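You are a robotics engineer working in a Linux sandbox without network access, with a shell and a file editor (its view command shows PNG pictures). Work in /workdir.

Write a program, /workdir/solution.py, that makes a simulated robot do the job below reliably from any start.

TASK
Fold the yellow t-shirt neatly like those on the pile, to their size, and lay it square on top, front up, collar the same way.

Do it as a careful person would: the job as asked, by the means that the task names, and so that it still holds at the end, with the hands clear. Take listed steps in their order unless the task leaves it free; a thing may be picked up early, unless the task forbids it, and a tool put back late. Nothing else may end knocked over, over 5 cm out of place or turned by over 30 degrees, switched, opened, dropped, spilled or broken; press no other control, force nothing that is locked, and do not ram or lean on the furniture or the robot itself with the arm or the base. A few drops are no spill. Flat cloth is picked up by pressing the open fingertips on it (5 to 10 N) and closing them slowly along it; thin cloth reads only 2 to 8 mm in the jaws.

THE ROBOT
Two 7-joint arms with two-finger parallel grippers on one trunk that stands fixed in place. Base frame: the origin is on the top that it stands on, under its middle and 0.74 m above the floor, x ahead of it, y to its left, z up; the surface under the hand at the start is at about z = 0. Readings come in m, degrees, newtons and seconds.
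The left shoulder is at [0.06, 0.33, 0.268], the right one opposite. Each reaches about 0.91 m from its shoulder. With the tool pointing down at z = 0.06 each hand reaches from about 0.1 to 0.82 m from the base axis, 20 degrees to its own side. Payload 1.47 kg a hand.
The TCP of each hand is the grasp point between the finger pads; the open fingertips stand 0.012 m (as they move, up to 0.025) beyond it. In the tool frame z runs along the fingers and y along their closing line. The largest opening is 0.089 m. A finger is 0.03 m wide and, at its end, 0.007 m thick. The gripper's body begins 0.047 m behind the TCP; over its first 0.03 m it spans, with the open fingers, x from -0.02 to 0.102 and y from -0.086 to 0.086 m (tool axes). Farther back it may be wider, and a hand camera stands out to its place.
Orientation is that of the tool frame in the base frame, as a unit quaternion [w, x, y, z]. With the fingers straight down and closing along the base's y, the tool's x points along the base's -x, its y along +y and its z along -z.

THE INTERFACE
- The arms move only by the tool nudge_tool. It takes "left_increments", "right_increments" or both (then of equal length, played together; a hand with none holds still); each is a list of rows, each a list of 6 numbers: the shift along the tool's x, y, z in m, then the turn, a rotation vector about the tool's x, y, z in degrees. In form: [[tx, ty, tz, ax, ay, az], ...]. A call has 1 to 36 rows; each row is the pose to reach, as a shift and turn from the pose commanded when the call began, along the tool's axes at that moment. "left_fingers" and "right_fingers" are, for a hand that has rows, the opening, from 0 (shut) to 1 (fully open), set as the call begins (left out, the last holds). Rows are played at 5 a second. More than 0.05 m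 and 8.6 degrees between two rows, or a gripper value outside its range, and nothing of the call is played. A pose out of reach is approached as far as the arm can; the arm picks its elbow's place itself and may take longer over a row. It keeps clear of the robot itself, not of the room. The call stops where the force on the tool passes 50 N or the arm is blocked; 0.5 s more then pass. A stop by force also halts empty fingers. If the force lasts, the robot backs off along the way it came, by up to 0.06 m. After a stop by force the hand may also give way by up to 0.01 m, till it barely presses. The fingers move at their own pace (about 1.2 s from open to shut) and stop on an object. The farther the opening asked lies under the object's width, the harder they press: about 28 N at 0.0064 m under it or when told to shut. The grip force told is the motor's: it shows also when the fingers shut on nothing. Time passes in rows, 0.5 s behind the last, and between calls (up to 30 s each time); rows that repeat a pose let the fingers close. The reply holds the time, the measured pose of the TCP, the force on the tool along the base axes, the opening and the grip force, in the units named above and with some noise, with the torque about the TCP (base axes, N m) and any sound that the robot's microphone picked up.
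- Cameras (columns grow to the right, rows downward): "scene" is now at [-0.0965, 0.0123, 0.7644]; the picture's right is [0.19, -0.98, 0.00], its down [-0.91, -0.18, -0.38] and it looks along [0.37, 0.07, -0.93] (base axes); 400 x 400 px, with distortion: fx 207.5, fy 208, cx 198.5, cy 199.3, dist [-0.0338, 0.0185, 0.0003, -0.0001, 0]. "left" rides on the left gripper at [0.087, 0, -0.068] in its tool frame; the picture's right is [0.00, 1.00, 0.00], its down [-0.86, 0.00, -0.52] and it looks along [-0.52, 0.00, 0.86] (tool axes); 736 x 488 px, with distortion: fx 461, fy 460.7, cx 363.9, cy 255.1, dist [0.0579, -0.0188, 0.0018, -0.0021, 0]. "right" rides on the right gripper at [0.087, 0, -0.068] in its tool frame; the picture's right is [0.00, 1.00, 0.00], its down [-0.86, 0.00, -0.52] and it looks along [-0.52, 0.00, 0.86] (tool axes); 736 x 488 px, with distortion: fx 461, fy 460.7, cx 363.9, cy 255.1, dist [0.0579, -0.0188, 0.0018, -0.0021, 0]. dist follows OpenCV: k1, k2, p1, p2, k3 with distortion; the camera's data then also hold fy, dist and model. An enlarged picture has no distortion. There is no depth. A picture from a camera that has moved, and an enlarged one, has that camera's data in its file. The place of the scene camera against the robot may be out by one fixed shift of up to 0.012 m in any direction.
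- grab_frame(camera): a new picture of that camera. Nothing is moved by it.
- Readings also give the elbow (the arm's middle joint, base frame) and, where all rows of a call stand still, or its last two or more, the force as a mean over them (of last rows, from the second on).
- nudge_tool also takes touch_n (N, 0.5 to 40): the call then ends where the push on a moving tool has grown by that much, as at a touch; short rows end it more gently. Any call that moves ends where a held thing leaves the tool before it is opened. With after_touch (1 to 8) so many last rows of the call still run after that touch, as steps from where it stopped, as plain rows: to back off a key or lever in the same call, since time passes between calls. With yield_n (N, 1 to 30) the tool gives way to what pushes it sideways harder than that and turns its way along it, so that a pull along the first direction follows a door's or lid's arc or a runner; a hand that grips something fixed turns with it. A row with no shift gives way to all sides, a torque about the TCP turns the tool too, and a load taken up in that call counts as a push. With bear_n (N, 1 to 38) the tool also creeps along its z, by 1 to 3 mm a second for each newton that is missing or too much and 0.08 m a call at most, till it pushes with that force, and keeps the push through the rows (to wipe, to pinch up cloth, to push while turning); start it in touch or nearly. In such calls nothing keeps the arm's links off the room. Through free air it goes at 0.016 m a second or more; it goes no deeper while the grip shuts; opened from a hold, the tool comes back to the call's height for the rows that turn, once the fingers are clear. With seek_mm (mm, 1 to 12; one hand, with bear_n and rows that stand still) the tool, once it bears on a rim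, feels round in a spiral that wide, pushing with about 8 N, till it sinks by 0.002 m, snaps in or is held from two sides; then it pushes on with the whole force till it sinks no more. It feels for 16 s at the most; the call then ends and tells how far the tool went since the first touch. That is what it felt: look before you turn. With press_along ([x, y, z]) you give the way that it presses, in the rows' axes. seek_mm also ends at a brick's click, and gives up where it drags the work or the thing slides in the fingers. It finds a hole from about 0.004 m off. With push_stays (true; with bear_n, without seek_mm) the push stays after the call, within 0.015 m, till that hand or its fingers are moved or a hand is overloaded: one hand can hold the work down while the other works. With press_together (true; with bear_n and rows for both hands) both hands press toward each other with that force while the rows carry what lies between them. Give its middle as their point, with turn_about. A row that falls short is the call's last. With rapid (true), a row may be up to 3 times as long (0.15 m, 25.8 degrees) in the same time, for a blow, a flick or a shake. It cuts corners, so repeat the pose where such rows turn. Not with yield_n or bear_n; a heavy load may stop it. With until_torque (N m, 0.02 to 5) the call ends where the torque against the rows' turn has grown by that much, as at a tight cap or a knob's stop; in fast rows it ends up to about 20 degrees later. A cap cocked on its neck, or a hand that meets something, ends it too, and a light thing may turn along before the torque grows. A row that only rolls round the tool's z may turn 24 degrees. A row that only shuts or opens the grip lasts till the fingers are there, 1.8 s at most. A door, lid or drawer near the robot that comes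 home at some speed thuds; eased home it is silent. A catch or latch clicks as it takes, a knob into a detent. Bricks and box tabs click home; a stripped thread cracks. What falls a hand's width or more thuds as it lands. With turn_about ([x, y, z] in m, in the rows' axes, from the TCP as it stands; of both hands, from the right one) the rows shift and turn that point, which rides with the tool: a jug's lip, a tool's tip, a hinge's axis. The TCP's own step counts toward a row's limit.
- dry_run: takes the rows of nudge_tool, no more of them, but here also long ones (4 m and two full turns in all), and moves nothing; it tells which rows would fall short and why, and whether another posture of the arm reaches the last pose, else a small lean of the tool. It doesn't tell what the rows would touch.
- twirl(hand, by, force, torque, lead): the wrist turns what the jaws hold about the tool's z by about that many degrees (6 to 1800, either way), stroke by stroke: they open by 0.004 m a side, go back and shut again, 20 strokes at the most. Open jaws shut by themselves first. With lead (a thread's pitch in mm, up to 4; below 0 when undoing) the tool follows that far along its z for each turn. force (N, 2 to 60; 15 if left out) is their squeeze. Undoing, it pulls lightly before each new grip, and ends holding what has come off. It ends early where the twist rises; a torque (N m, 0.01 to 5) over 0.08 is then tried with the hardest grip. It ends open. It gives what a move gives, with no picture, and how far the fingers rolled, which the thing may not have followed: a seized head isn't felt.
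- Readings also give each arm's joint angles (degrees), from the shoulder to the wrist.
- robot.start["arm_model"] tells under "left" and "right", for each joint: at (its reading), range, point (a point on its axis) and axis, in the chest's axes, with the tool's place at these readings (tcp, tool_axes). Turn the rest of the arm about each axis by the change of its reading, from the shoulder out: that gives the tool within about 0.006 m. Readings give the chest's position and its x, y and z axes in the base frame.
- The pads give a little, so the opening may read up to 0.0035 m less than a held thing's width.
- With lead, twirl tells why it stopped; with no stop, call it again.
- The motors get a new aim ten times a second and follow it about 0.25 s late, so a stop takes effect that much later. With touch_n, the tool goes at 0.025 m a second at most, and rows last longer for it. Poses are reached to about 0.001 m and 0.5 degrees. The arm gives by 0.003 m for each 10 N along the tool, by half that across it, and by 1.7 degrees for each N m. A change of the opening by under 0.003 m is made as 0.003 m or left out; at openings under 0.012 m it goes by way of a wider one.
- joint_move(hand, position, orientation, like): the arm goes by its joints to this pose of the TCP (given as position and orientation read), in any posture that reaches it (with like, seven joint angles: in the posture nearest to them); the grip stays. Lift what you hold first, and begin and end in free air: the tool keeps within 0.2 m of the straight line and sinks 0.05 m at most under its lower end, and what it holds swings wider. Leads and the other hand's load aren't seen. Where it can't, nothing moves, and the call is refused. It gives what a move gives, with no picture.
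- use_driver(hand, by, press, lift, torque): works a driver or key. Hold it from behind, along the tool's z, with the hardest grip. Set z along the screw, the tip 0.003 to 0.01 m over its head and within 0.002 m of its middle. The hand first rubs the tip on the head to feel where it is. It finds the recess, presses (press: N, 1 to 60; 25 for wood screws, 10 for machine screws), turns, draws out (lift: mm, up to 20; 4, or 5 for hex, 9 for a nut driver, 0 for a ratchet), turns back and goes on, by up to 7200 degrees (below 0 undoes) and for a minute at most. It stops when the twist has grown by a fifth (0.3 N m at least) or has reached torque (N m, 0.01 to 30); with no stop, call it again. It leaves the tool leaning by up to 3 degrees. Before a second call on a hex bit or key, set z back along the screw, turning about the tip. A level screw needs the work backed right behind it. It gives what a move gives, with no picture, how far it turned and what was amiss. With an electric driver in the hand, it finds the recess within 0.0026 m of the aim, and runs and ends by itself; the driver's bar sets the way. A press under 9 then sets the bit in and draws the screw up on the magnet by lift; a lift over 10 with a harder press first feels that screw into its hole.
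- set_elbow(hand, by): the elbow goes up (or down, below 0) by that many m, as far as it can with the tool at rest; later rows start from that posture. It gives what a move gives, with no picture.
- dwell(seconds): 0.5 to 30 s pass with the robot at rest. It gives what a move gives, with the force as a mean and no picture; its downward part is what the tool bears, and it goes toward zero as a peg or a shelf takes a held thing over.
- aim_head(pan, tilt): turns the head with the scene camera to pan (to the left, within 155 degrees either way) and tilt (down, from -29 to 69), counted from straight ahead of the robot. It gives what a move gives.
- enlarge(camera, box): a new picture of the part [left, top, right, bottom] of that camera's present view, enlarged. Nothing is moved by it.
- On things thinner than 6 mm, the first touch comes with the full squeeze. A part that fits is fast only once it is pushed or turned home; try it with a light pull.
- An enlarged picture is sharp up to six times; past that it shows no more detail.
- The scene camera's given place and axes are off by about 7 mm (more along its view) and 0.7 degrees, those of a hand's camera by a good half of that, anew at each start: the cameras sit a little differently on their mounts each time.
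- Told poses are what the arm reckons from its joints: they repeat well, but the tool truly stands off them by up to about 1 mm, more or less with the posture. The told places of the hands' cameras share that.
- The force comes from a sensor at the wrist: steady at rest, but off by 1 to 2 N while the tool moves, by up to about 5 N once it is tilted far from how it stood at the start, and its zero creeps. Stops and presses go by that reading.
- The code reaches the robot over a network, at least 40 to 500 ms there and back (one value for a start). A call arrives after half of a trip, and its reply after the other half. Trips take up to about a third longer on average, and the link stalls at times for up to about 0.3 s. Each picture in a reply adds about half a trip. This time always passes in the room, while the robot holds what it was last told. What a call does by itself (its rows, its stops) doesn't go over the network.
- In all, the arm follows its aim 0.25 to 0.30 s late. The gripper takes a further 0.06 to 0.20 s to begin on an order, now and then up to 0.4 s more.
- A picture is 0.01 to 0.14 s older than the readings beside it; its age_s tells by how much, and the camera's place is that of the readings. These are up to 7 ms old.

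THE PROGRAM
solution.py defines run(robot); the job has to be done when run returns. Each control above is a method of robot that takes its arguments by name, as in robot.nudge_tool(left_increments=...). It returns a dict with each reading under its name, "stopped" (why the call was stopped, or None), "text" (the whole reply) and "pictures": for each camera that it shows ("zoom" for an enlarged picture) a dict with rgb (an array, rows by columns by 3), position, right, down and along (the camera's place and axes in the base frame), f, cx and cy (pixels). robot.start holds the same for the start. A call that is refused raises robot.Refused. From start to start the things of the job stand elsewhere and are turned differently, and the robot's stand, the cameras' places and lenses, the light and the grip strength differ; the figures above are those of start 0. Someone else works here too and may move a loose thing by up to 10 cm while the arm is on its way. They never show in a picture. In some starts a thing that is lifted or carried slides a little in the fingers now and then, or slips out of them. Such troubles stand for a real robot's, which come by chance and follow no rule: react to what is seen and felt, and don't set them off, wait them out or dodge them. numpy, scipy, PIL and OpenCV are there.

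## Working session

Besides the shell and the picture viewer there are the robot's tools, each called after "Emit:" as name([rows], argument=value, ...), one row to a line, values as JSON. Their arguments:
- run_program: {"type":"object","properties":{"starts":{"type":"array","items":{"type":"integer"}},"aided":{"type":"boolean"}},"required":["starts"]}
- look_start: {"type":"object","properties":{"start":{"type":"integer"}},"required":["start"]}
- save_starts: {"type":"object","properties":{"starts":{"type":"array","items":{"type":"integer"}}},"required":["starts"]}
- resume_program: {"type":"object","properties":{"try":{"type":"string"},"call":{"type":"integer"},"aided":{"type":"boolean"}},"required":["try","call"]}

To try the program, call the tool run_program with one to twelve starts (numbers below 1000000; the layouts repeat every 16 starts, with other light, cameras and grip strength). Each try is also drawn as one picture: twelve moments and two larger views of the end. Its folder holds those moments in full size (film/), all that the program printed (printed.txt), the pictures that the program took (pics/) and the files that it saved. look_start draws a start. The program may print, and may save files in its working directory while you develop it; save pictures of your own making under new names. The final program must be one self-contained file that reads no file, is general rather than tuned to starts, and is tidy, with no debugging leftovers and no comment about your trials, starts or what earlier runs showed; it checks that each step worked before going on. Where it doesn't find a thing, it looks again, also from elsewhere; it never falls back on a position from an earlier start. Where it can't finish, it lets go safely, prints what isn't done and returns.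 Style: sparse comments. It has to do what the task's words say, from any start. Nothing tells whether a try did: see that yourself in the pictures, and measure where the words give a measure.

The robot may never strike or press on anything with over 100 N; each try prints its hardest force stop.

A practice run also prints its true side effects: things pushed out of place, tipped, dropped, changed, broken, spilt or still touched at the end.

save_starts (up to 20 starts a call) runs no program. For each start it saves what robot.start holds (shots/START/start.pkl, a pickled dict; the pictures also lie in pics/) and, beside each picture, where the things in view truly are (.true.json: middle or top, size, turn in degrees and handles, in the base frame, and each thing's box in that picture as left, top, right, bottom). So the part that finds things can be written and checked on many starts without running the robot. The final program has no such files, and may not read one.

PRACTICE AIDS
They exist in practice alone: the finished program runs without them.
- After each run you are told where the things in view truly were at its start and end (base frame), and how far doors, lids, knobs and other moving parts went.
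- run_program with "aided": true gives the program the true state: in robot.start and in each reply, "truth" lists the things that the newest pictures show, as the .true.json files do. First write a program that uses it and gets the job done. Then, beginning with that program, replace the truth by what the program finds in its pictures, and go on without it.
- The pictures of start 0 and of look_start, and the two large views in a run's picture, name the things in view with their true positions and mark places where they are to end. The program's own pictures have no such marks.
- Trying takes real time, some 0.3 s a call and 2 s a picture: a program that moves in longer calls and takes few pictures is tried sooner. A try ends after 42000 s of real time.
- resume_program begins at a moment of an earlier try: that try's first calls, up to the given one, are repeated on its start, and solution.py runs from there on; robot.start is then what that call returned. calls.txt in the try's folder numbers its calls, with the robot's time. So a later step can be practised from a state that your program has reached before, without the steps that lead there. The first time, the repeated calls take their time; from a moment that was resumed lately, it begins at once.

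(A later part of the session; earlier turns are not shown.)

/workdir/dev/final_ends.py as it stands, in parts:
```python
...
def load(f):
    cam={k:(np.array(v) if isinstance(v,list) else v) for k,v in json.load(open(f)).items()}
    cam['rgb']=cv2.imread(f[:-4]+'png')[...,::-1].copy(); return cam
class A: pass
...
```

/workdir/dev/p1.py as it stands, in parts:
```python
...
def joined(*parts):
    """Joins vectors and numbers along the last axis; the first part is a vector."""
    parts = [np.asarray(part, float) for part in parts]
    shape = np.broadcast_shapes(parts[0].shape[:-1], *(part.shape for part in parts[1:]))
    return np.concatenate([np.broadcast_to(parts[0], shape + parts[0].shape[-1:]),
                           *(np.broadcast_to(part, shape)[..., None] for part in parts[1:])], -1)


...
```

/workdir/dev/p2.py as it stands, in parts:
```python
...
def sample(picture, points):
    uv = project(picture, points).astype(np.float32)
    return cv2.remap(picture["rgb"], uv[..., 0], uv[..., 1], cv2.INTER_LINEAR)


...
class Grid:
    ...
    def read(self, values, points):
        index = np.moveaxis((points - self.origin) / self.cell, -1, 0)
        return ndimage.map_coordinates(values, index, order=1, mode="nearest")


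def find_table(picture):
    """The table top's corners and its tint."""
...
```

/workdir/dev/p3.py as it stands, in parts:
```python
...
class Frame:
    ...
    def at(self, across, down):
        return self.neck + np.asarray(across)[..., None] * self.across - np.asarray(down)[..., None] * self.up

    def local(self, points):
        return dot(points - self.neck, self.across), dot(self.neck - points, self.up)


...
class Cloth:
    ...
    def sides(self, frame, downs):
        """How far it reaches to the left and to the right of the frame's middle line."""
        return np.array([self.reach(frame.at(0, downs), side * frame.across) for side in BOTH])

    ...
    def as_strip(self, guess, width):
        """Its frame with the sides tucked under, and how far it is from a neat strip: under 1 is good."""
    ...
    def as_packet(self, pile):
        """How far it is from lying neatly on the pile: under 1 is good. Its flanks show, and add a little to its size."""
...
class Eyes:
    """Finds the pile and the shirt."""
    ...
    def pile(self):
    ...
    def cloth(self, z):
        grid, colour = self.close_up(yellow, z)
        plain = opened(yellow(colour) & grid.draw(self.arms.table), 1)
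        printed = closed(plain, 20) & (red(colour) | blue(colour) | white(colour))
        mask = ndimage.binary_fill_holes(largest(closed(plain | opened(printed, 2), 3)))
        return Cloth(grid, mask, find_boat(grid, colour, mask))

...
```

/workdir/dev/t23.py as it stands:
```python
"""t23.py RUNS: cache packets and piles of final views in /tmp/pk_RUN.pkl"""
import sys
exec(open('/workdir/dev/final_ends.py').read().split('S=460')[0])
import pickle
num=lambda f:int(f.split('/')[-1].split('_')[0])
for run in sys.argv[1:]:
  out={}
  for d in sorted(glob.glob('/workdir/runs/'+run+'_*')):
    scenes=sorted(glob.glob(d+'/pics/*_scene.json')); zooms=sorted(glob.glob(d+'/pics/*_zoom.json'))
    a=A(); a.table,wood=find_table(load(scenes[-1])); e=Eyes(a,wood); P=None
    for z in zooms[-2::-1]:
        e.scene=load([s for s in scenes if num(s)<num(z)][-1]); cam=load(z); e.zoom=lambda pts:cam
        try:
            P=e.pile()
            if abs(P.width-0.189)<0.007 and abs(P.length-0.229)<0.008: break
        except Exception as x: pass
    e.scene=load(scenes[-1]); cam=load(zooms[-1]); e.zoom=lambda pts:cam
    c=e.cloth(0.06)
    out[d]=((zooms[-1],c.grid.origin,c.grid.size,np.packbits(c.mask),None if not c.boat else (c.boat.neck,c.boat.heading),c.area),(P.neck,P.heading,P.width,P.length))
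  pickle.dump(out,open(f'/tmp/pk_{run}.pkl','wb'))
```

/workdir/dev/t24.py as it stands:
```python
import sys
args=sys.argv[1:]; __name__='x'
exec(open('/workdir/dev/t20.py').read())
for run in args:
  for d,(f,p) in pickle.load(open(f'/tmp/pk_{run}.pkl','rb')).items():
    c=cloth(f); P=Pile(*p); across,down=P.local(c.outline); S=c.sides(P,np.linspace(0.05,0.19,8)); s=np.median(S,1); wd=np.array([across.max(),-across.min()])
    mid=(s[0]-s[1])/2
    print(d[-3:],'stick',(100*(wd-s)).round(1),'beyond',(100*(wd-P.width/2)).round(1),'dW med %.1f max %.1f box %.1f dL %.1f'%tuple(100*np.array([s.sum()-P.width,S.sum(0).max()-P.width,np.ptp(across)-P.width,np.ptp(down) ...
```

Emit:
run_program(starts=[238,217,240,244,245,246,248,249,250,251,253,254])

```text
start 238: the program ran to its end; ended at 269 s after 130 calls; force stops 0; side effects: none; picture: runs/025_start238/film.png
truly, at the start (base frame, m): yellow t-shirt middle [0.288, -0.153, 0.031], its own corners (two of the hem, then the upper outer ends) [[0.32, -0.143, 0.008], [0.295, -0.136, 0.001], [0.233, -0.065, 0.001], [0.312, -0.254, 0.002]], the middle of its top edge [0.244, -0.169, 0.002], 21% lying open; folded blue t-shirt middle [0.273, 0.079, 0.031], turned 113.0 degrees; folded green t-shirt middle [0.266, 0.071, 0.01], turned 110.0 degrees
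truly, at the end (base frame, m): yellow t-shirt middle [0.284, 0.082, 0.055], its own corners (two of the hem, then the upper outer ends) [[0.247, 0.043, 0.051], [0.19, 0.096, 0.046], [0.222, 0.027, 0.052], [0.238, 0.064, 0.045]], the middle of its top edge [0.173, 0.025, 0.043], 31% lying open; folded blue t-shirt middle [0.274, 0.079, 0.031], turned 113.0 degrees; folded green t-shirt middle [0.266, 0.071, 0.01], turned 110.0 degrees
The shirt lies folded on the pile.

start 217: the program ran to its end; ended at 265 s after 131 calls; force stops 0; side effects: none; picture: runs/025_start217/film.png
truly, at the start (base frame, m): yellow t-shirt middle [0.211, -0.178, 0.031], its own corners (two of the hem, then the upper outer ends) [[0.242, -0.165, 0.008], [0.217, -0.159, 0.001], [0.15, -0.094, 0.001], [0.242, -0.276, 0.002]], the middle of its top edge [0.168, -0.196, 0.002], 22% lying open; folded blue t-shirt middle [0.233, 0.129, 0.031], turned 78.0 degrees; folded green t-shirt middle [0.223, 0.131, 0.01], turned 76.0 degrees
truly, at the end (base frame, m): yellow t-shirt middle [0.245, 0.126, 0.054], its own corners (two of the hem, then the upper outer ends) [[0.154, 0.068, 0.05], [0.183, 0.191, 0.049], [0.165, 0.136, 0.059], [0.212, 0.126, 0.047]], the middle of its top edge [0.128, 0.136, 0.043], 30% lying open; folded blue t-shirt middle [0.233, 0.129, 0.031], turned 78.0 degrees; folded green t-shirt middle [0.223, 0.131, 0.01], turned 76.0 degrees
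The shirt lies folded on the pile.

start 240: the program ran to its end; ended at 250 s after 126 calls; force stops 0; side effects: none; picture: runs/025_start240/film.png
truly, at the start (base frame, m): yellow t-shirt middle [0.257, 0.192, 0.031], its own corners (two of the hem, then the upper outer ends) [[0.228, 0.175, 0.008], [0.254, 0.173, 0.001], [0.329, 0.116, 0.001], [0.214, 0.286, 0.002]], the middle of its top edge [0.298, 0.216, 0.002], 21% lying open; folded blue t-shirt middle [0.219, -0.158, 0.031], turned -90.0 degrees; folded green t-shirt middle [0.229, -0.155, 0.01], turned -92.0 degrees
truly, at the end (base frame, m): yellow t-shirt middle [0.2, -0.16, 0.054], its own corners (two of the hem, then the upper outer ends) [[0.27, -0.124, 0.05], [0.279, -0.199, 0.049], [0.239, -0.132, 0.051], [0.261, -0.179, 0.069]], the middle of its top edge [0.312, -0.163, 0.043], 29% lying open; folded blue t-shirt middle [0.219, -0.158, 0.031], turned -90.0 degrees; folded green t-shirt middle [0.229, -0.155, 0.01], turned -92.0 degrees
The shirt lies folded on the pile.

start 244: the program ran to its end; ended at 236 s after 130 calls; force stops 0; side effects: none; picture: runs/025_start244/film.png
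truly, at the start (base frame, m): yellow t-shirt middle [0.245, -0.019, 0.031], its own corners (two of the hem, then the upper outer ends) [[0.275, -0.003, 0.008], [0.249, 0.0, 0.001], [0.176, 0.059, 0.001], [0.285, -0.114, 0.002]], the middle of its top edge [0.204, -0.041, 0.002], 21% lying open; folded blue t-shirt middle [0.313, 0.312, 0.031], turned 93.0 degrees; folded green t-shirt middle [0.302, 0.307, 0.01], turned 90.0 degrees
truly, at the end (base frame, m): yellow t-shirt middle [0.326, 0.315, 0.055], its own corners (two of the hem, then the upper outer ends) [[0.263, 0.297, 0.048], [0.251, 0.342, 0.05], [0.276, 0.256, 0.065], [0.29, 0.319, 0.055]], the middle of its top edge [0.208, 0.306, 0.043], 28% lying open; folded blue t-shirt middle [0.313, 0.313, 0.031], turned 93.0 degrees; folded green t-shirt middle [0.302, 0.307, 0.01], turned 90.0 degrees
The shirt lies folded on the pile.

start 245: the program ran to its end; ended at 260 s after 128 calls; force stops 0; side effects: none; picture: runs/025_start245/film.png
truly, at the start (base frame, m): yellow t-shirt middle [0.357, 0.057, 0.031], its own corners (two of the hem, then the upper outer ends) [[0.39, 0.064, 0.008], [0.366, 0.074, 0.001], [0.31, 0.149, 0.001], [0.373, -0.046, 0.002]], the middle of its top edge [0.312, 0.045, 0.002], 21% lying open; folded blue t-shirt middle [0.325, 0.365, 0.031], turned 119.0 degrees; folded green t-shirt middle [0.319, 0.36, 0.01], turned 117.0 degrees
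truly, at the end (base frame, m): yellow t-shirt middle [0.337, 0.373, 0.054], its own corners (two of the hem, then the upper outer ends) [[0.284, 0.335, 0.049], [0.26, 0.374, 0.049], [0.299, 0.307, 0.061], [0.291, 0.375, 0.057]], the middle of its top edge [0.236, 0.309, 0.043], 30% lying open; folded blue t-shirt middle [0.325, 0.365, 0.031], turned 119.0 degrees; folded green t-shirt middle [0.319, 0.36, 0.01], turned 117.0 degrees
The shirt lies folded on the pile.

start 246: the program ran to its end; ended at 229 s after 106 calls; force stops 0; side effects: none; picture: runs/025_start246/film.png
truly, at the start (base frame, m): yellow t-shirt middle [0.294, -0.147, 0.031], its own corners (two of the hem, then the upper outer ends) [[0.282, -0.179, 0.008], [0.304, -0.163, 0.001], [0.397, -0.156, 0.001], [0.199, -0.104, 0.002]], the middle of its top edge [0.308, -0.102, 0.002], 21% lying open; folded blue t-shirt middle [0.412, -0.389, 0.031], turned -59.0 degrees; folded green t-shirt middle [0.419, -0.382, 0.01], turned -62.0 degrees
truly, at the end (base frame, m): yellow t-shirt middle [0.4, -0.4, 0.056], its own corners (two of the hem, then the upper outer ends) [[0.441, -0.338, 0.056], [0.47, -0.384, 0.044], [0.439, -0.326, 0.056], [0.435, -0.383, 0.061]], the middle of its top edge [0.493, -0.34, 0.043], 28% lying open; folded blue t-shirt middle [0.412, -0.389, 0.031], turned -59.0 degrees; folded green t-shirt middle [0.419, -0.382, 0.01], turned -62.0 degrees
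The shirt lies folded on the pile.

start 248: the program ran to its end; ended at 473 s after 223 calls; force stops 0; side effects: none; picture: runs/025_start248/film.png
truly, at the start (base frame, m): yellow t-shirt middle [0.304, -0.205, 0.031], its own corners (two of the hem, then the upper outer ends) [[0.338, -0.199, 0.008], [0.313, -0.188, 0.001], [0.26, -0.111, 0.001], [0.316, -0.308, 0.002]], the middle of its top edge [0.258, -0.216, 0.002], 21% lying open; folded blue t-shirt middle [0.335, 0.12, 0.031], turned 58.0 degrees; folded green t-shirt middle [0.327, 0.117, 0.01], turned 55.0 degrees
truly, at the end (base frame, m): yellow t-shirt middle [0.387, 0.118, 0.048], its own corners (two of the hem, then the upper outer ends) [[0.303, 0.114, 0.045], [0.348, 0.214, 0.049], [0.313, 0.093, 0.058], [0.326, 0.153, 0.048]], the middle of its top edge [0.264, 0.126, 0.043], 30% lying open; folded blue t-shirt middle [0.349, 0.138, 0.031], turned 69.0 degrees; folded green t-shirt middle [0.344, 0.131, 0.01], turned 66.0 degrees
by_shoulders did not work: the cloth is not in the fingers
by_shoulders did not work: the cloth is not in the fingers
spread did not work: the cloth is not in the fingers
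spread did not work: the shirt has moved
spread did not work: the cloth is not in the fingers
Not done: the shirt does not lie neatly folded on the pile

start 249: the program ran to its end; ended at 246 s after 136 calls; force stops 0; side effects: none; picture: runs/025_start249/film.png
truly, at the start (base frame, m): yellow t-shirt middle [0.211, -0.177, 0.031], its own corners (two of the hem, then the upper outer ends) [[0.243, -0.165, 0.008], [0.217, -0.159, 0.001], [0.15, -0.094, 0.001], [0.242, -0.276, 0.002]], the middle of its top edge [0.168, -0.196, 0.002], 22% lying open; folded blue t-shirt middle [0.233, 0.129, 0.031], turned 78.0 degrees; folded green t-shirt middle [0.223, 0.131, 0.01], turned 76.0 degrees
truly, at the end (base frame, m): yellow t-shirt middle [0.243, 0.123, 0.054], its own corners (two of the hem, then the upper outer ends) [[0.159, 0.12, 0.044], [0.174, 0.186, 0.046], [0.18, 0.074, 0.063], [0.215, 0.14, 0.056]], the middle of its top edge [0.126, 0.138, 0.043], 29% lying open; folded blue t-shirt middle [0.233, 0.129, 0.031], turned 78.0 degrees; folded green t-shirt middle [0.223, 0.131, 0.01], turned 76.0 degrees
The shirt lies folded on the pile.

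start 250: the program ran to its end; ended at 275 s after 132 calls; force stops 0; side effects: none; picture: runs/025_start250/film.png
truly, at the start (base frame, m): yellow t-shirt middle [0.281, 0.013, 0.031], its own corners (two of the hem, then the upper outer ends) [[0.314, 0.023, 0.008], [0.288, 0.031, 0.001], [0.227, 0.102, 0.001], [0.304, -0.088, 0.002]], the middle of its top edge [0.237, -0.001, 0.002], 21% lying open; folded blue t-shirt middle [0.293, 0.267, 0.031], turned 109.0 degrees; folded green t-shirt middle [0.284, 0.257, 0.01], turned 106.0 degrees
truly, at the end (base frame, m): yellow t-shirt middle [0.304, 0.268, 0.056], its own corners (two of the hem, then the upper outer ends) [[0.258, 0.224, 0.045], [0.226, 0.293, 0.052], [0.25, 0.199, 0.06], [0.248, 0.265, 0.049]], the middle of its top edge [0.196, 0.216, 0.043], 29% lying open; folded blue t-shirt middle [0.293, 0.267, 0.031], turned 109.0 degrees; folded green t-shirt middle [0.284, 0.257, 0.01], turned 106.0 degrees
The shirt lies folded on the pile.

start 251: the program ran to its end; ended at 259 s after 136 calls; force stops 0; side effects: none; picture: runs/025_start251/film.png
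truly, at the start (base frame, m): yellow t-shirt middle [0.306, -0.014, 0.031], its own corners (two of the hem, then the upper outer ends) [[0.339, -0.012, 0.008], [0.316, 0.002, 0.001], [0.272, 0.084, 0.001], [0.306, -0.118, 0.002]], the middle of its top edge [0.259, -0.019, 0.002], 22% lying open; folded blue t-shirt middle [0.301, 0.326, 0.031], turned 92.0 degrees; folded green t-shirt middle [0.291, 0.321, 0.01], turned 90.0 degrees
truly, at the end (base frame, m): yellow t-shirt middle [0.313, 0.327, 0.055], its own corners (two of the hem, then the upper outer ends) [[0.233, 0.287, 0.045], [0.249, 0.359, 0.05], [0.239, 0.28, 0.058], [0.28, 0.342, 0.048]], the middle of its top edge [0.193, 0.313, 0.043], 29% lying open; folded blue t-shirt middle [0.302, 0.326, 0.031], turned 92.0 degrees; folded green t-shirt middle [0.291, 0.321, 0.01], turned 90.0 degrees
The shirt lies folded on the pile.

start 253: the program ran to its end; ended at 264 s after 124 calls; force stops 0; side effects: none; picture: runs/025_start253/film.png
truly, at the start (base frame, m): yellow t-shirt middle [0.208, 0.156, 0.031], its own corners (two of the hem, then the upper outer ends) [[0.18, 0.137, 0.008], [0.207, 0.137, 0.001], [0.286, 0.086, 0.001], [0.158, 0.246, 0.002]], the middle of its top edge [0.247, 0.183, 0.002], 22% lying open; folded blue t-shirt middle [0.261, -0.158, 0.031], turned -90.0 degrees; folded green t-shirt middle [0.271, -0.154, 0.01], turned -92.0 degrees
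truly, at the end (base frame, m): yellow t-shirt middle [0.239, -0.16, 0.055], its own corners (two of the hem, then the upper outer ends) [[0.312, -0.133, 0.053], [0.302, -0.193, 0.046], [0.291, -0.123, 0.058], [0.287, -0.219, 0.06]], the middle of its top edge [0.359, -0.161, 0.043], 28% lying open; folded blue t-shirt middle [0.261, -0.158, 0.031], turned -90.0 degrees; folded green t-shirt middle [0.271, -0.154, 0.01], turned -92.0 degrees
The shirt lies folded on the pile.

start 254: the program ran to its end; ended at 252 s after 121 calls; force stops 0; side effects: none; picture: runs/025_start254/film.png
truly, at the start (base frame, m): yellow t-shirt middle [0.288, -0.154, 0.031], its own corners (two of the hem, then the upper outer ends) [[0.32, -0.143, 0.008], [0.295, -0.136, 0.001], [0.233, -0.065, 0.001], [0.312, -0.254, 0.002]], the middle of its top edge [0.244, -0.169, 0.002], 21% lying open; folded blue t-shirt middle [0.273, 0.079, 0.031], turned 113.0 degrees; folded green t-shirt middle [0.266, 0.071, 0.01], turned 110.0 degrees
truly, at the end (base frame, m): yellow t-shirt middle [0.287, 0.082, 0.054], its own corners (two of the hem, then the upper outer ends) [[0.228, 0.003, 0.049], [0.191, 0.108, 0.052], [0.253, 0.019, 0.062], [0.246, 0.083, 0.049]], the middle of its top edge [0.185, 0.026, 0.043], 30% lying open; folded blue t-shirt middle [0.274, 0.079, 0.031], turned 113.0 degrees; folded green t-shirt middle [0.266, 0.071, 0.01], turned 110.0 degrees
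The shirt lies folded on the pile.
```

```bash
cd /workdir; python3 dev/final_ends.py 025 | cut -c1-190; cp /tmp/m.png /tmp/m1.png; ls runs/025_start248/pics | tr '\n' ' '; echo; awk '{printf "%s %s %s; ", $1,$2,$4}' runs/025_start248/calls.txt | cut -c1-6000
```

```text
217 pile 18.4x22.4 | packet 19.1 (17.7..19.7) x 23.7 | edges L +0.5 R +0.2 collar +0.9 fold +0.4 | widest beyond pile L +0.6 R +0.6 | collar off +1.6 | turn +1.9
238 pile 19.0x22.8 | packet 19.0 (18.0..20.3) x 25.0 | edges L +0.0 R +0.0 collar +1.4 fold +0.8 | widest beyond pile L +0.6 R +0.8 | collar off +0.7 | turn -0.0
240 pile 18.9x22.9 | packet 19.3 (18.6..19.7) x 23.2 | edges L -0.2 R +0.5 collar -0.5 fold +0.8 | widest beyond pile L -0.0 R +0.7 | collar off -0.6 | turn +1.5
244 pile 19.0x23.1 | packet 17.7 (17.1..18.6) x 24.3 | edges L -0.9 R -0.4 collar +0.8 fold +0.4 | widest beyond pile L -0.5 R +0.1 | collar off -0.3 | turn +3.0
245 pile 18.8x22.8 | packet 19.2 (18.2..20.0) x 24.4 | edges L +0.4 R +0.0 collar +1.0 fold +0.6 | widest beyond pile L +0.7 R +0.4 | collar off +0.6 | turn +0.4
246 pile 18.9x22.6 | packet 19.1 (17.9..20.6) x 23.2 | edges L +0.3 R -0.2 collar -0.0 fold +0.6 | widest beyond pile L +0.9 R +0.7 | collar off +0.8 | turn +0.0
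248 pile 18.9x22.9 | packet 21.6 (13.2..23.7) x 22.8 | edges L -0.7 R +3.5 collar -1.6 fold +1.5 | widest beyond pile L +1.4 R +3.7 | collar off -0.1 | turn -8.0
249 pile 19.0x23.0 | packet 18.3 (17.4..19.3) x 24.4 | edges L -0.1 R -0.6 collar +1.1 fold +0.3 | widest beyond pile L +0.7 R -0.2 | collar off +1.7 | turn -0.7
250 pile 18.8x22.8 | packet 18.0 (16.5..18.8) x 24.6 | edges L -0.3 R -0.5 collar +1.2 fold +0.5 | widest beyond pile L +0.4 R -0.1 | collar off +1.8 | turn -0.1
251 pile 19.1x23.1 | packet 18.2 (17.4..18.6) x 24.7 | edges L -0.5 R -0.5 collar +1.1 fold +0.5 | widest beyond pile L -0.4 R -0.3 | collar off +2.5 | turn +1.2
253 pile 18.8x22.7 | packet 18.1 (17.1..18.7) x 23.3 | edges L -0.6 R -0.1 collar -0.6 fold +1.2 | widest beyond pile L -0.3 R +0.4 | collar off +0.0 | turn +1.6
254 pile 19.1x22.9 | packet 19.6 (18.0..21.0) x 24.3 | edges L +0.4 R +0.0 collar +0.9 fold +0.4 | widest beyond pile L +1.0 R +0.9 | collar off +1.2 | turn -0.5
000_left.json 000_left.png 000_right.json 000_right.png 000_scene.json 000_scene.png 007_scene.json 007_scene.png 010_zoom.json 010_zoom.png 011_zoom.json 011_zoom.png 014_zoom.json 014_zoom.png 015_zoom.json 015_zoom.png 021_scene.json 021_scene.png 022_scene.json 022_scene.png 023_zoom.json 023_zoom.png 024_zoom.json 024_zoom.png 026_right.json 026_right.png 033_scene.json 033_scene.png 049_scene.json 049_scene.png 050_zoom.json 050_zoom.png 051_zoom.json 051_zoom.png 057_scene.json 057_scene.png 089_scene.json 089_scene.png 090_zoom.json 090_zoom.png 091_zoom.json 091_zoom.png 096_scene.json 096_scene.png 111_scene.json 111_scene.png 112_zoom.json 112_zoom.png 113_zoom.json 113_zoom.png 120_scene.json 120_scene.png 133_scene.json 133_scene.png 152_scene.json 152_scene.png 153_zoom.json 153_zoom.png 158_scene.json 158_scene.png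 176_scene.json 176_scene.png 177_zoom.json 177_zoom.png 182_scene.json 182_scene.png 198_scene.json 198_scene.png 199_zoom.json 199_zoom.png 201_left.json 201_left.png 205_scene.json 205_scene.png 220_scene.json 220_scene.png 221_zoom.json 221_zoom.png 223_left.json 223_left.png 227_scene.json 227_scene.png 232_scene.json 232_scene.png 233_zoom.json 233_zoom.png 235_left.json 235_left.png 239_scene.json 239_scene.png 255_scene.json 255_scene.png 256_zoom.json 256_zoom.png 
1 1.5 aim_head; 2 2.9 set_elbow; 3 4.3 nudge_tool; 4 6.1 joint_move; 5 8.2 joint_move; 6 8.4 grab_frame; 7 13.7 nudge_tool; 8 13.9 enlarge; 9 14.3 enlarge; 10 16.6 nudge_tool; 11 18.1 nudge_tool; 12 18.4 enlarge; 13 18.8 enlarge; 14 21.2 nudge_tool; 15 22.6 joint_move; 16 24.9 joint_move; 17 25.2 grab_frame; 18 25.6 grab_frame; 19 25.9 enlarge; 20 26.4 enlarge; 21 27.8 joint_move; 22 28.0 grab_frame; 23 31.8 joint_move; 24 34.0 joint_move; 25 35.3 set_elbow; 26 37.7 nudge_tool; 27 37.9 grab_frame; 28 39.6 nudge_tool; 29 41.2 nudge_tool; 30 43.5 nudge_tool; 31 49.4 nudge_tool; 32 54.7 nudge_tool; 33 59.9 nudge_tool; 34 61.6 nudge_tool; 35 63.1 nudge_tool; 36 65.3 joint_move; 37 67.7 joint_move; 38 68.0 grab_frame; 39 68.3 enlarge; 40 68.8 enlarge; 41 85.4 joint_move; 42 89.2 joint_move; 43 91.1 nudge_tool; 44 91.4 grab_frame; 45 93.1 nudge_tool; 46 94.7 nudge_tool; 47 100.4 nudge_tool; 48 105.6 nudge_tool; 49 107.1 nudge_tool; 50 108.2 set_elbow; 51 109.8 nudge_tool; 52 111.2 set_elbow; 53 112.6 nudge_tool; 54 113.8 set_elbow; 55 115.8 nudge_tool; 56 117.8 set_elbow; 57 120.5 nudge_tool; 58 122.1 nudge_tool; 59 123.2 set_elbow; 60 124.7 nudge_tool; 61 125.9 set_elbow; 62 127.5 nudge_tool; 63 128.8 set_elbow; 64 131.5 nudge_tool; 65 133.8 nudge_tool; 66 134.8 set_elbow; 67 136.8 nudge_tool; 68 139.5 joint_move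; 69 141.9 joint_move; 70 142.2 grab_frame; 71 142.6 enlarge; 72 143.0 enlarge; 73 150.1 joint_move; 74 152.6 joint_move; 75 154.5 nudge_tool; 76 154.8 grab_frame; 77 156.5 nudge_tool; 78 158.0 nudge_tool; 79 163.8 nudge_tool; 80 168.1 nudge_tool; 81 170.0 nudge_tool; 82 176.8 nudge_tool; 83 178.2 nudge_tool; 84 179.8 nudge_tool; 85 182.0 nudge_tool; 86 184.6 joint_move; 87 186.5 joint_move; 88 186.7 grab_frame; 89 187.1 enlarge; 90 187.6 enlarge; 91 190.4 joint_move; 92 192.4 nudge_tool; 93 196.2 nudge_tool; 94 197.4 set_elbow; 95 201.2 nudge_tool; 96 201.4 grab_frame; 97 203.1 nudge_tool; 98 205.2 nudge_tool; 99 207.8 nudge_tool; 100 211.8 nudge_tool; 101 212.9 set_elbow; 102 215.2 nudge_tool; 103 217.5 nudge_tool; 104 218.6 set_elbow; 105 219.8 set_elbow; 106 221.9 nudge_tool; 107 223.3 nudge_tool; 108 223.5 grab_frame; 109 224.8 set_elbow; 110 226.1 set_elbow; 111 229.8 nudge_tool; 112 230.9 set_elbow; 113 234.1 nudge_tool; 114 235.6 nudge_tool; 115 237.0 nudge_tool; 116 239.4 nudge_tool; 117 242.7 nudge_tool; 118 244.9 nudge_tool; 119 247.6 nudge_tool; 120 249.2 nudge_tool; 121 251.9 nudge_tool; 122 254.1 nudge_tool; 123 256.4 joint_move; 124 259.7 joint_move; 125 259.9 grab_frame; 126 260.3 enlarge; 127 275.8 joint_move; 128 279.0 joint_move; 129 282.4 nudge_tool; 130 282.7 grab_frame; 131 284.4 nudge_tool; 132 286.0 nudge_tool; 133 288.1 nudge_tool; 134 289.6 nudge_tool; 135 292.4 nudge_tool; 136 293.9 nudge_tool; 137 295.1 set_elbow; 138 296.6 nudge_tool; 139 298.2 nudge_tool; 140 299.7 nudge_tool; 141 301.3 nudge_tool; 142 303.3 nudge_tool; 143 305.9 nudge_tool; 144 307.3 nudge_tool; 145 309.1 joint_move; 146 312.3 joint_move; 147 312.5 grab_frame; 148 312.9 enlarge; 149 329.9 joint_move; 150 333.0 joint_move; 151 336.1 nudge_tool; 152 336.4 grab_frame; 153 338.1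 nudge_tool; 154 339.7 nudge_tool; 155 341.3 nudge_tool; 156 343.0 nudge_tool; 157 344.6 nudge_tool; 158 346.2 nudge_tool; 159 347.8 nudge_tool; 160 349.4 nudge_tool; 161 350.9 nudge_tool; 162 352.5 nudge_tool; 163 355.2 nudge_tool; 164 357.3 nudge_tool; 165 359.0 joint_move; 166 361.3 joint_move; 167 361.5 grab_frame; 168 361.9 enlarge; 169 364.4 joint_move; 170 364.6 grab_frame; 171 372.5 joint_move; 172 376.2 joint_move; 173 378.7 nudge_tool; 174 378.9 grab_frame; 175 380.6 nudge_tool; 176 382.2 nudge_tool; 177 383.8 nudge_tool; 178 389.5 nudge_tool; 179 391.1 nudge_tool; 180 392.4 nudge_tool; 181 394.0 nudge_tool; 182 395.6 nudge_tool; 183 397.3 nudge_tool; 184 400.0 nudge_tool; 185 402.3 nudge_tool; 186 404.4 joint_move; 187 406.6 joint_move; 188 406.9 grab_frame; 189 407.2 enlarge; 190 410.8 joint_move; 191 411.1 grab_frame; 192 414.4 joint_move; 193 418.3 joint_move; 194 422.1 nudge_tool; 195 422.3 grab_frame; 196 423.8 nudge_tool; 197 426.3 nudge_tool; 198 427.9 joint_move; 199 430.5 joint_move; 200 430.8 grab_frame; 201 431.1 enlarge; 202 433.5 joint_move; 203 433.7 grab_frame; 204 436.7 joint_move; 205 439.5 joint_move; 206 442.2 nudge_tool; 207 442.4 grab_frame; 208 444.5 nudge_tool; 209 446.0 nudge_tool; 210 447.6 nudge_tool; 211 449.2 nudge_tool; 212 451.5 nudge_tool; 213 453.1 nudge_tool; 214 455.2 nudge_tool; 215 456.8 nudge_tool; 216 458.4 nudge_tool; 217 464.1 nudge_tool; 218 466.8 nudge_tool; 219 468.4 nudge_tool; 220 470.0 joint_move; 221 472.3 joint_move; 222 472.5 grab_frame; 223 472.9 enlarge; 
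```

View /tmp/m1.png

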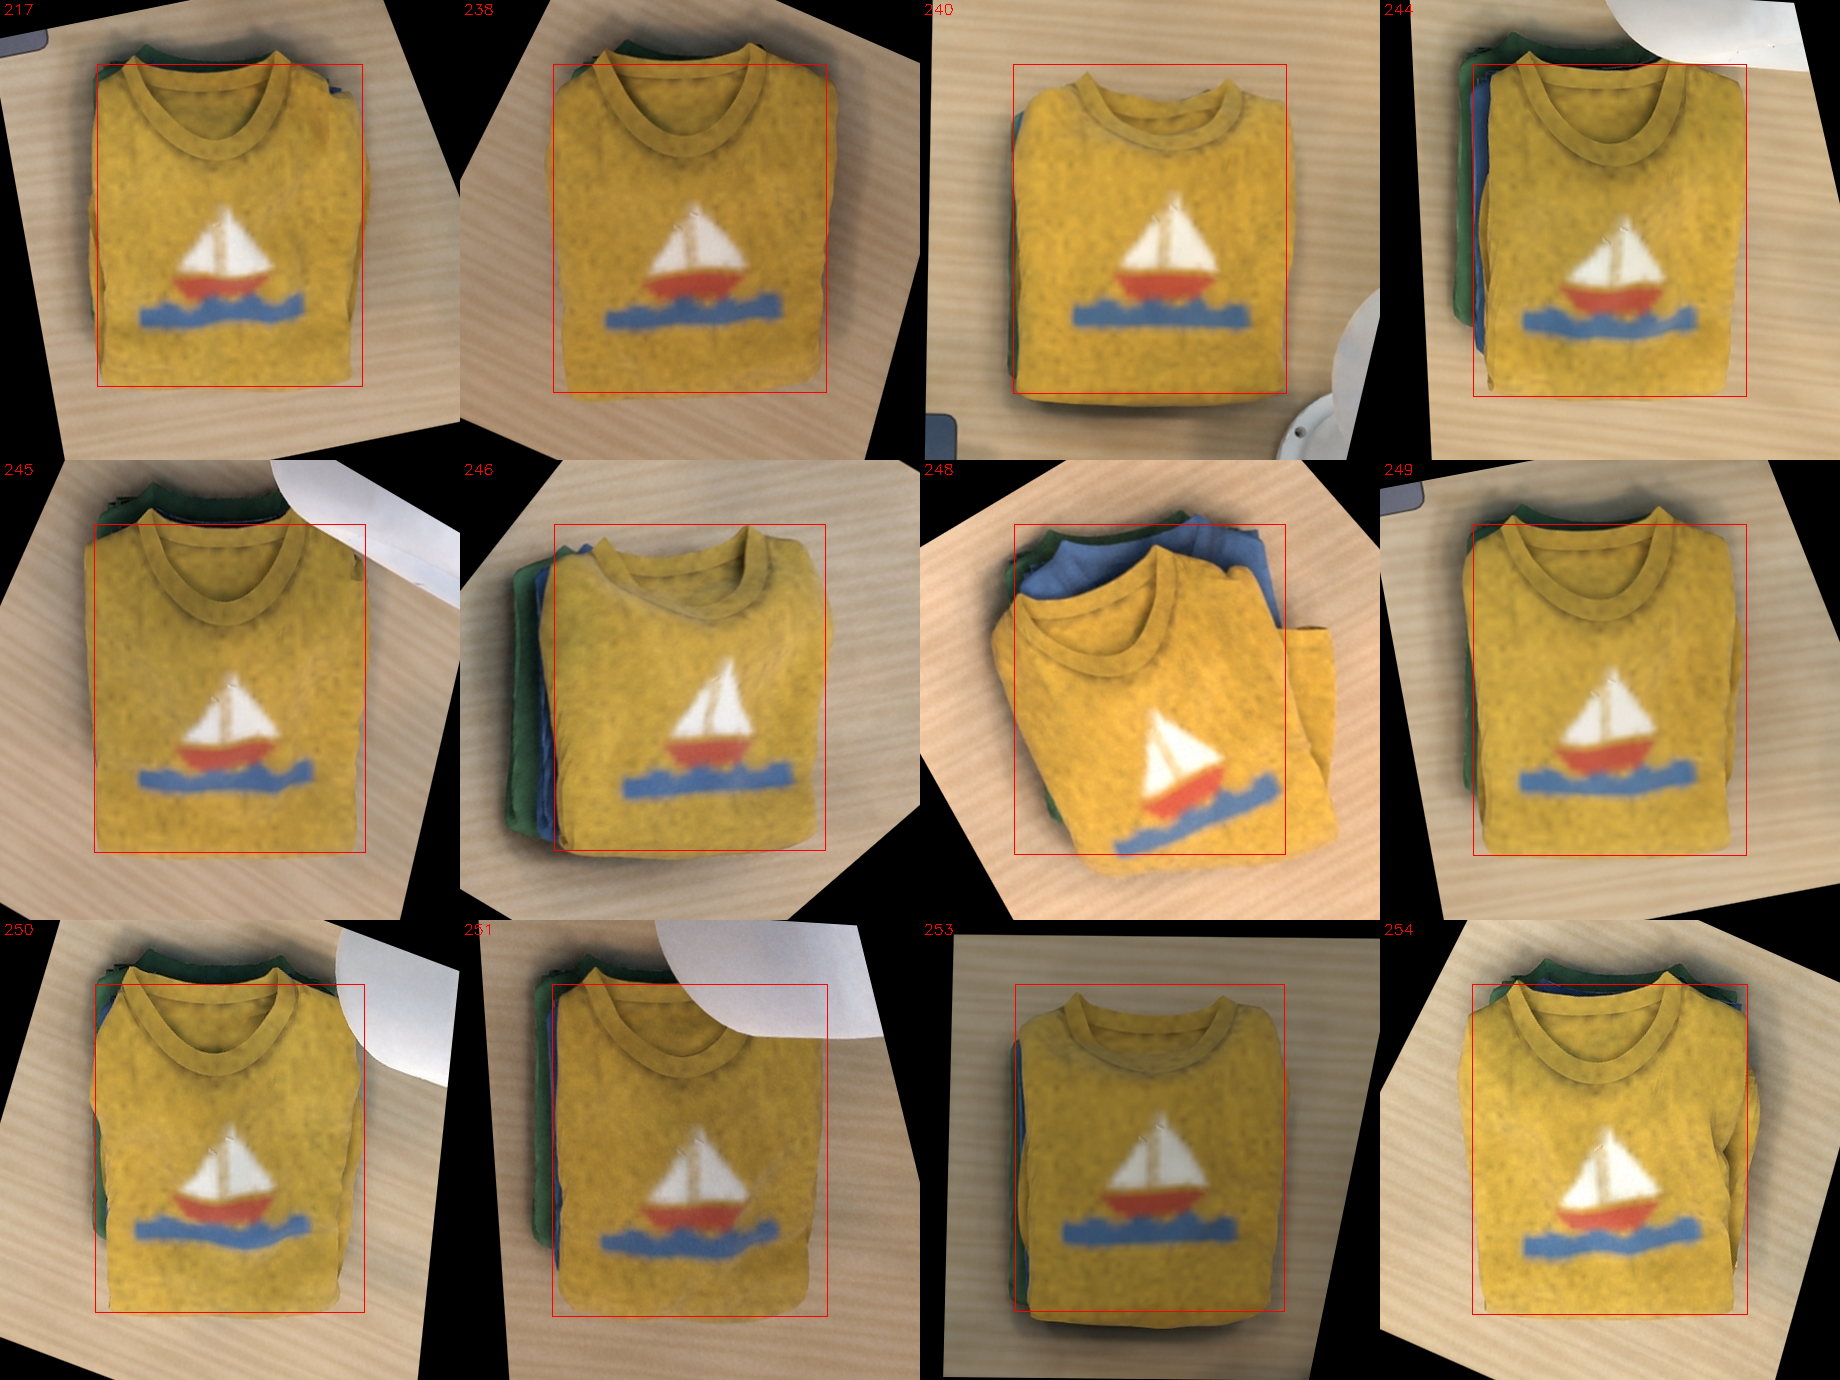

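View /workdir/runs/025_start248/film.png

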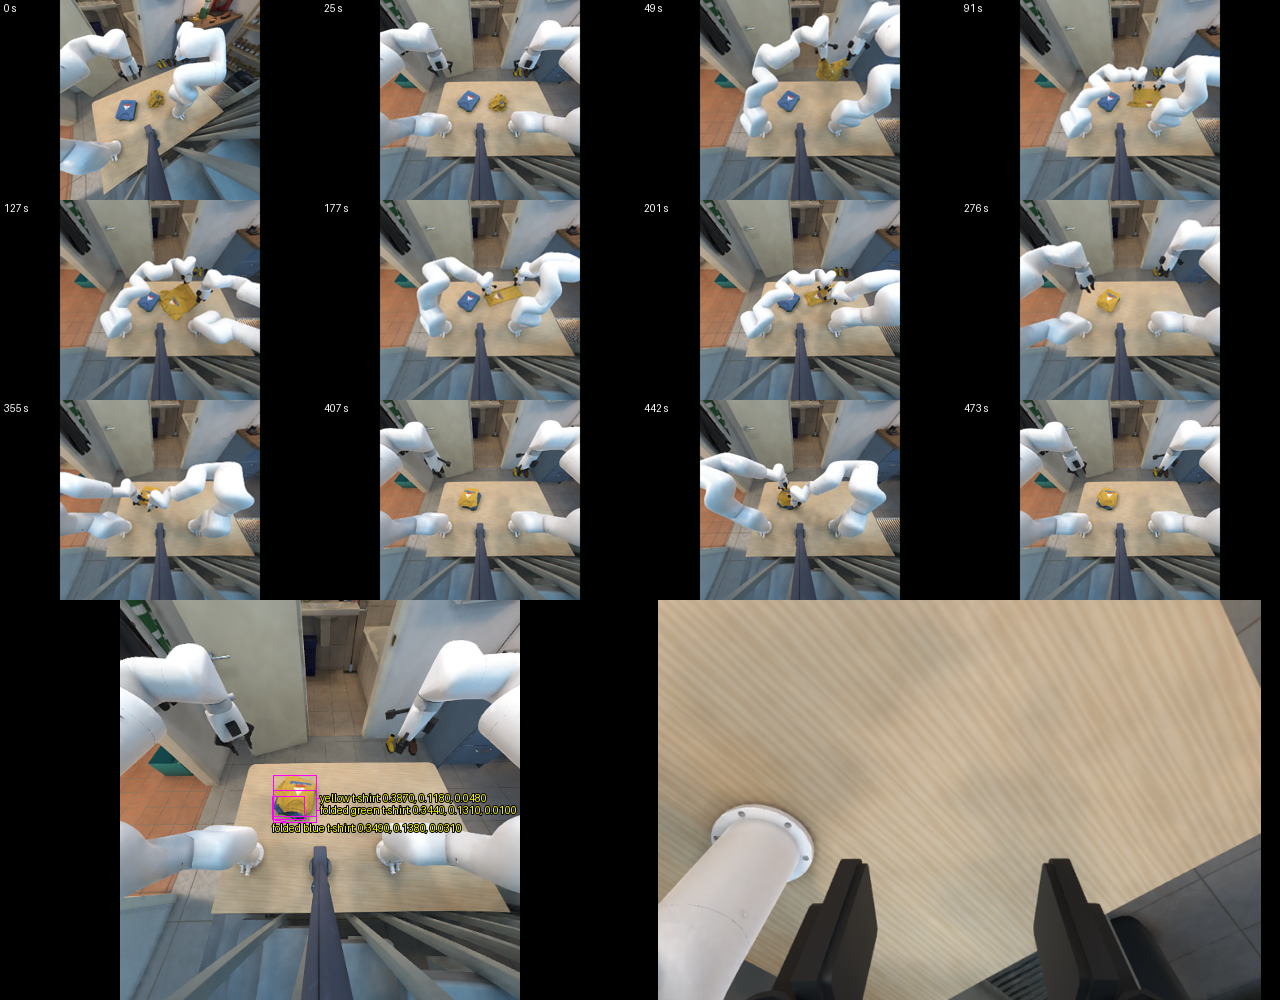

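```bash
cd /workdir; cat > dev/t26.py <<'E'
import sys
exec(open('/workdir/dev/final_ends.py').read().split('S=460')[0])
np.set_printoptions(precision=2,suppress=True,linewidth=220)
d='/workdir/runs/025_start248/pics/'
a=A(); a.table,wood=find_table(load(d+'255_scene.json')); e=Eyes(a,wood)
e.scene=load(d+'111_scene.json'); cam=load(d+'113_zoom.json'); e.zoom=lambda p:cam; P=e.pile(); print(P.neck,P.heading,P.width,P.length)
S=460; ims=[]
cam=load(d+'112_zoom.json'); s=e.cloth(0.008); g,b=s.as_strip(s.boat,0.171); print('strip',b)
t=np.linspace(-0.25,0.25,S); U,V=np.meshgrid(-t,t+0.215); ims.append(sample(cam,joined(g.at(U,V),0.008)).copy())
for n in (152,176,198,220,232,255):
    e.scene=load(d+'%d_scene.json'%n); cam=load(d+'%d_zoom.json'%(n+1)); c=e.cloth(0.06)
    across,down=P.local(c.outline); sd=np.median(c.sides(P,np.linspace(0.05,0.19,8)),1)
    print(n,c.as_packet(P),'sides',100*sd,'box %.1f x %.1f'%(100*np.ptp(across),100*np.ptp(down)))
    half=0.16;m=0.115; t=np.linspace(-half,half,S); U,V=np.meshgrid(-t,t+m)
    im=sample(cam,joined(P.at(U,V),0.062)).copy(); px=lambda u,v:(int((half-u)/2/half*S),int((v-m+half)/2/half*S))
    cv2.rectangle(im,px(P.width/2,0),px(-P.width/2,P.length),(255,0,0),1)
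    for u,v in zip(across[::4],down[::4]): cv2.circle(im,px(u,v),1,(0,0,0),-1)
    cv2.putText(im,str(n),(3,14),0,0.5,(255,0,0),1); ims.append(im)
ims.append(0*ims[0])
cv2.imwrite('/tmp/m.png',np.vstack([np.hstack(ims[i:i+4]) for i in (0,4)])[...,::-1])
E
python3 dev/t26.py; python3 dev/t23.py 025; python3 dev/t24.py 025
```

```text
[0.24 0.18] 149.11215425347058 0.18892868953123498 0.2292088275803852
strip [0.21 0.36 0.13 0.44 0.09]
152 [0.36 0.16 0.83 0.36 0.59 0.14 1.   0.61 0.66 0.28 0.57 0.18] sides [10.35  9.85] box 21.9 x 24.7
176 [0.22 0.7  0.66 0.76 0.27 1.57 1.18 1.09 0.61 0.09 0.96 0.51] sides [10.  11.2] box 22.4 x 26.2
198 [0.02 1.   0.48 1.64 0.99 2.62 1.76 1.35 0.69 0.89 1.38 0.48] sides [ 9.4  11.95] box 24.2 x 27.0
220 [0.02 0.16 0.98 0.49 0.15 2.06 1.22 1.59 1.38 0.45 0.1  1.01] sides [9.4  9.85] box 22.5 x 27.7
232 [0.08 0.24 1.15 0.74 0.53 0.6  1.57 0.06 1.48 0.69 0.06 1.2 ] sides [ 9.65 10.05] box 23.6 x 23.1
255 [0.14 1.36 0.58 1.49 0.65 0.58 1.72 0.05 1.   0.18 0.73 1.38] sides [ 9.1  12.85] box 24.1 x 22.8
217 stick [0.2 0.5] beyond [0.6 0.6] dW med 0.6 max 1.2 box 1.2 dL 1.3 boat 0.9 collar 1.5 turn -12 flaw 0.60
238 stick [0.5 0.7] beyond [0.6 0.8] dW med 0.2 max 1.4 box 1.4 dL 2.2 boat -0.2 collar 0.8 turn 2 flaw 0.74
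240 stick [0.1 0.2] beyond [-0.   0.7] dW med 0.5 max 0.8 box 0.7 dL 0.3 boat -0.7 collar -0.2 turn -3 flaw 0.33
244 stick [0.3 0.4] beyond [-0.5  0.1] dW med -1.0 max -0.5 box -0.4 dL 1.2 boat -0.1 collar -0.1 turn 2 flaw 0.40
245 stick [0.3 0.3] beyond [0.7 0.4] dW med 0.5 max 1.1 box 1.1 dL 1.6 boat 0.2 collar 0.4 turn -3 flaw 0.55
246 stick [0.6 0.7] beyond [0.9 0.7] dW med 0.2 max 1.6 box 1.5 dL 0.5 boat -1.6 collar 0.6 turn -3 flaw 0.51
248 stick [1.8 0.3] beyond [1.4 3.7] dW med 3.1 max 5.0 box 5.2 dL -0.2 boat -0.8 collar 1.8 turn 28 flaw 1.72
249 stick [0.8 0.4] beyond [ 0.7 -0.2] dW med -0.7 max 0.2 box 0.5 dL 1.4 boat -0.1 collar 1.4 turn 6 flaw 0.57
250 stick [0.7 0.4] beyond [ 0.4 -0.1] dW med -0.8 max 0.1 box 0.3 dL 1.7 boat 0.2 collar 1.8 turn 2 flaw 0.71
251 stick [0.1 0.2] beyond [-0.4 -0.3] dW med -0.9 max -0.5 box -0.6 dL 1.7 boat -0.5 collar 2.5 turn 1 flaw 0.99
253 stick [0.3 0.4] beyond [-0.3  0.4] dW med -0.7 max -0.1 box 0.1 dL 0.6 boat -0.0 collar 0.3 turn -2 flaw 0.49
254 stick [0.5 0.8] beyond [1.  0.9] dW med 0.6 max 1.9 box 1.9 dL 1.3 boat -0.3 collar 1.0 turn 12 flaw 0.62
```

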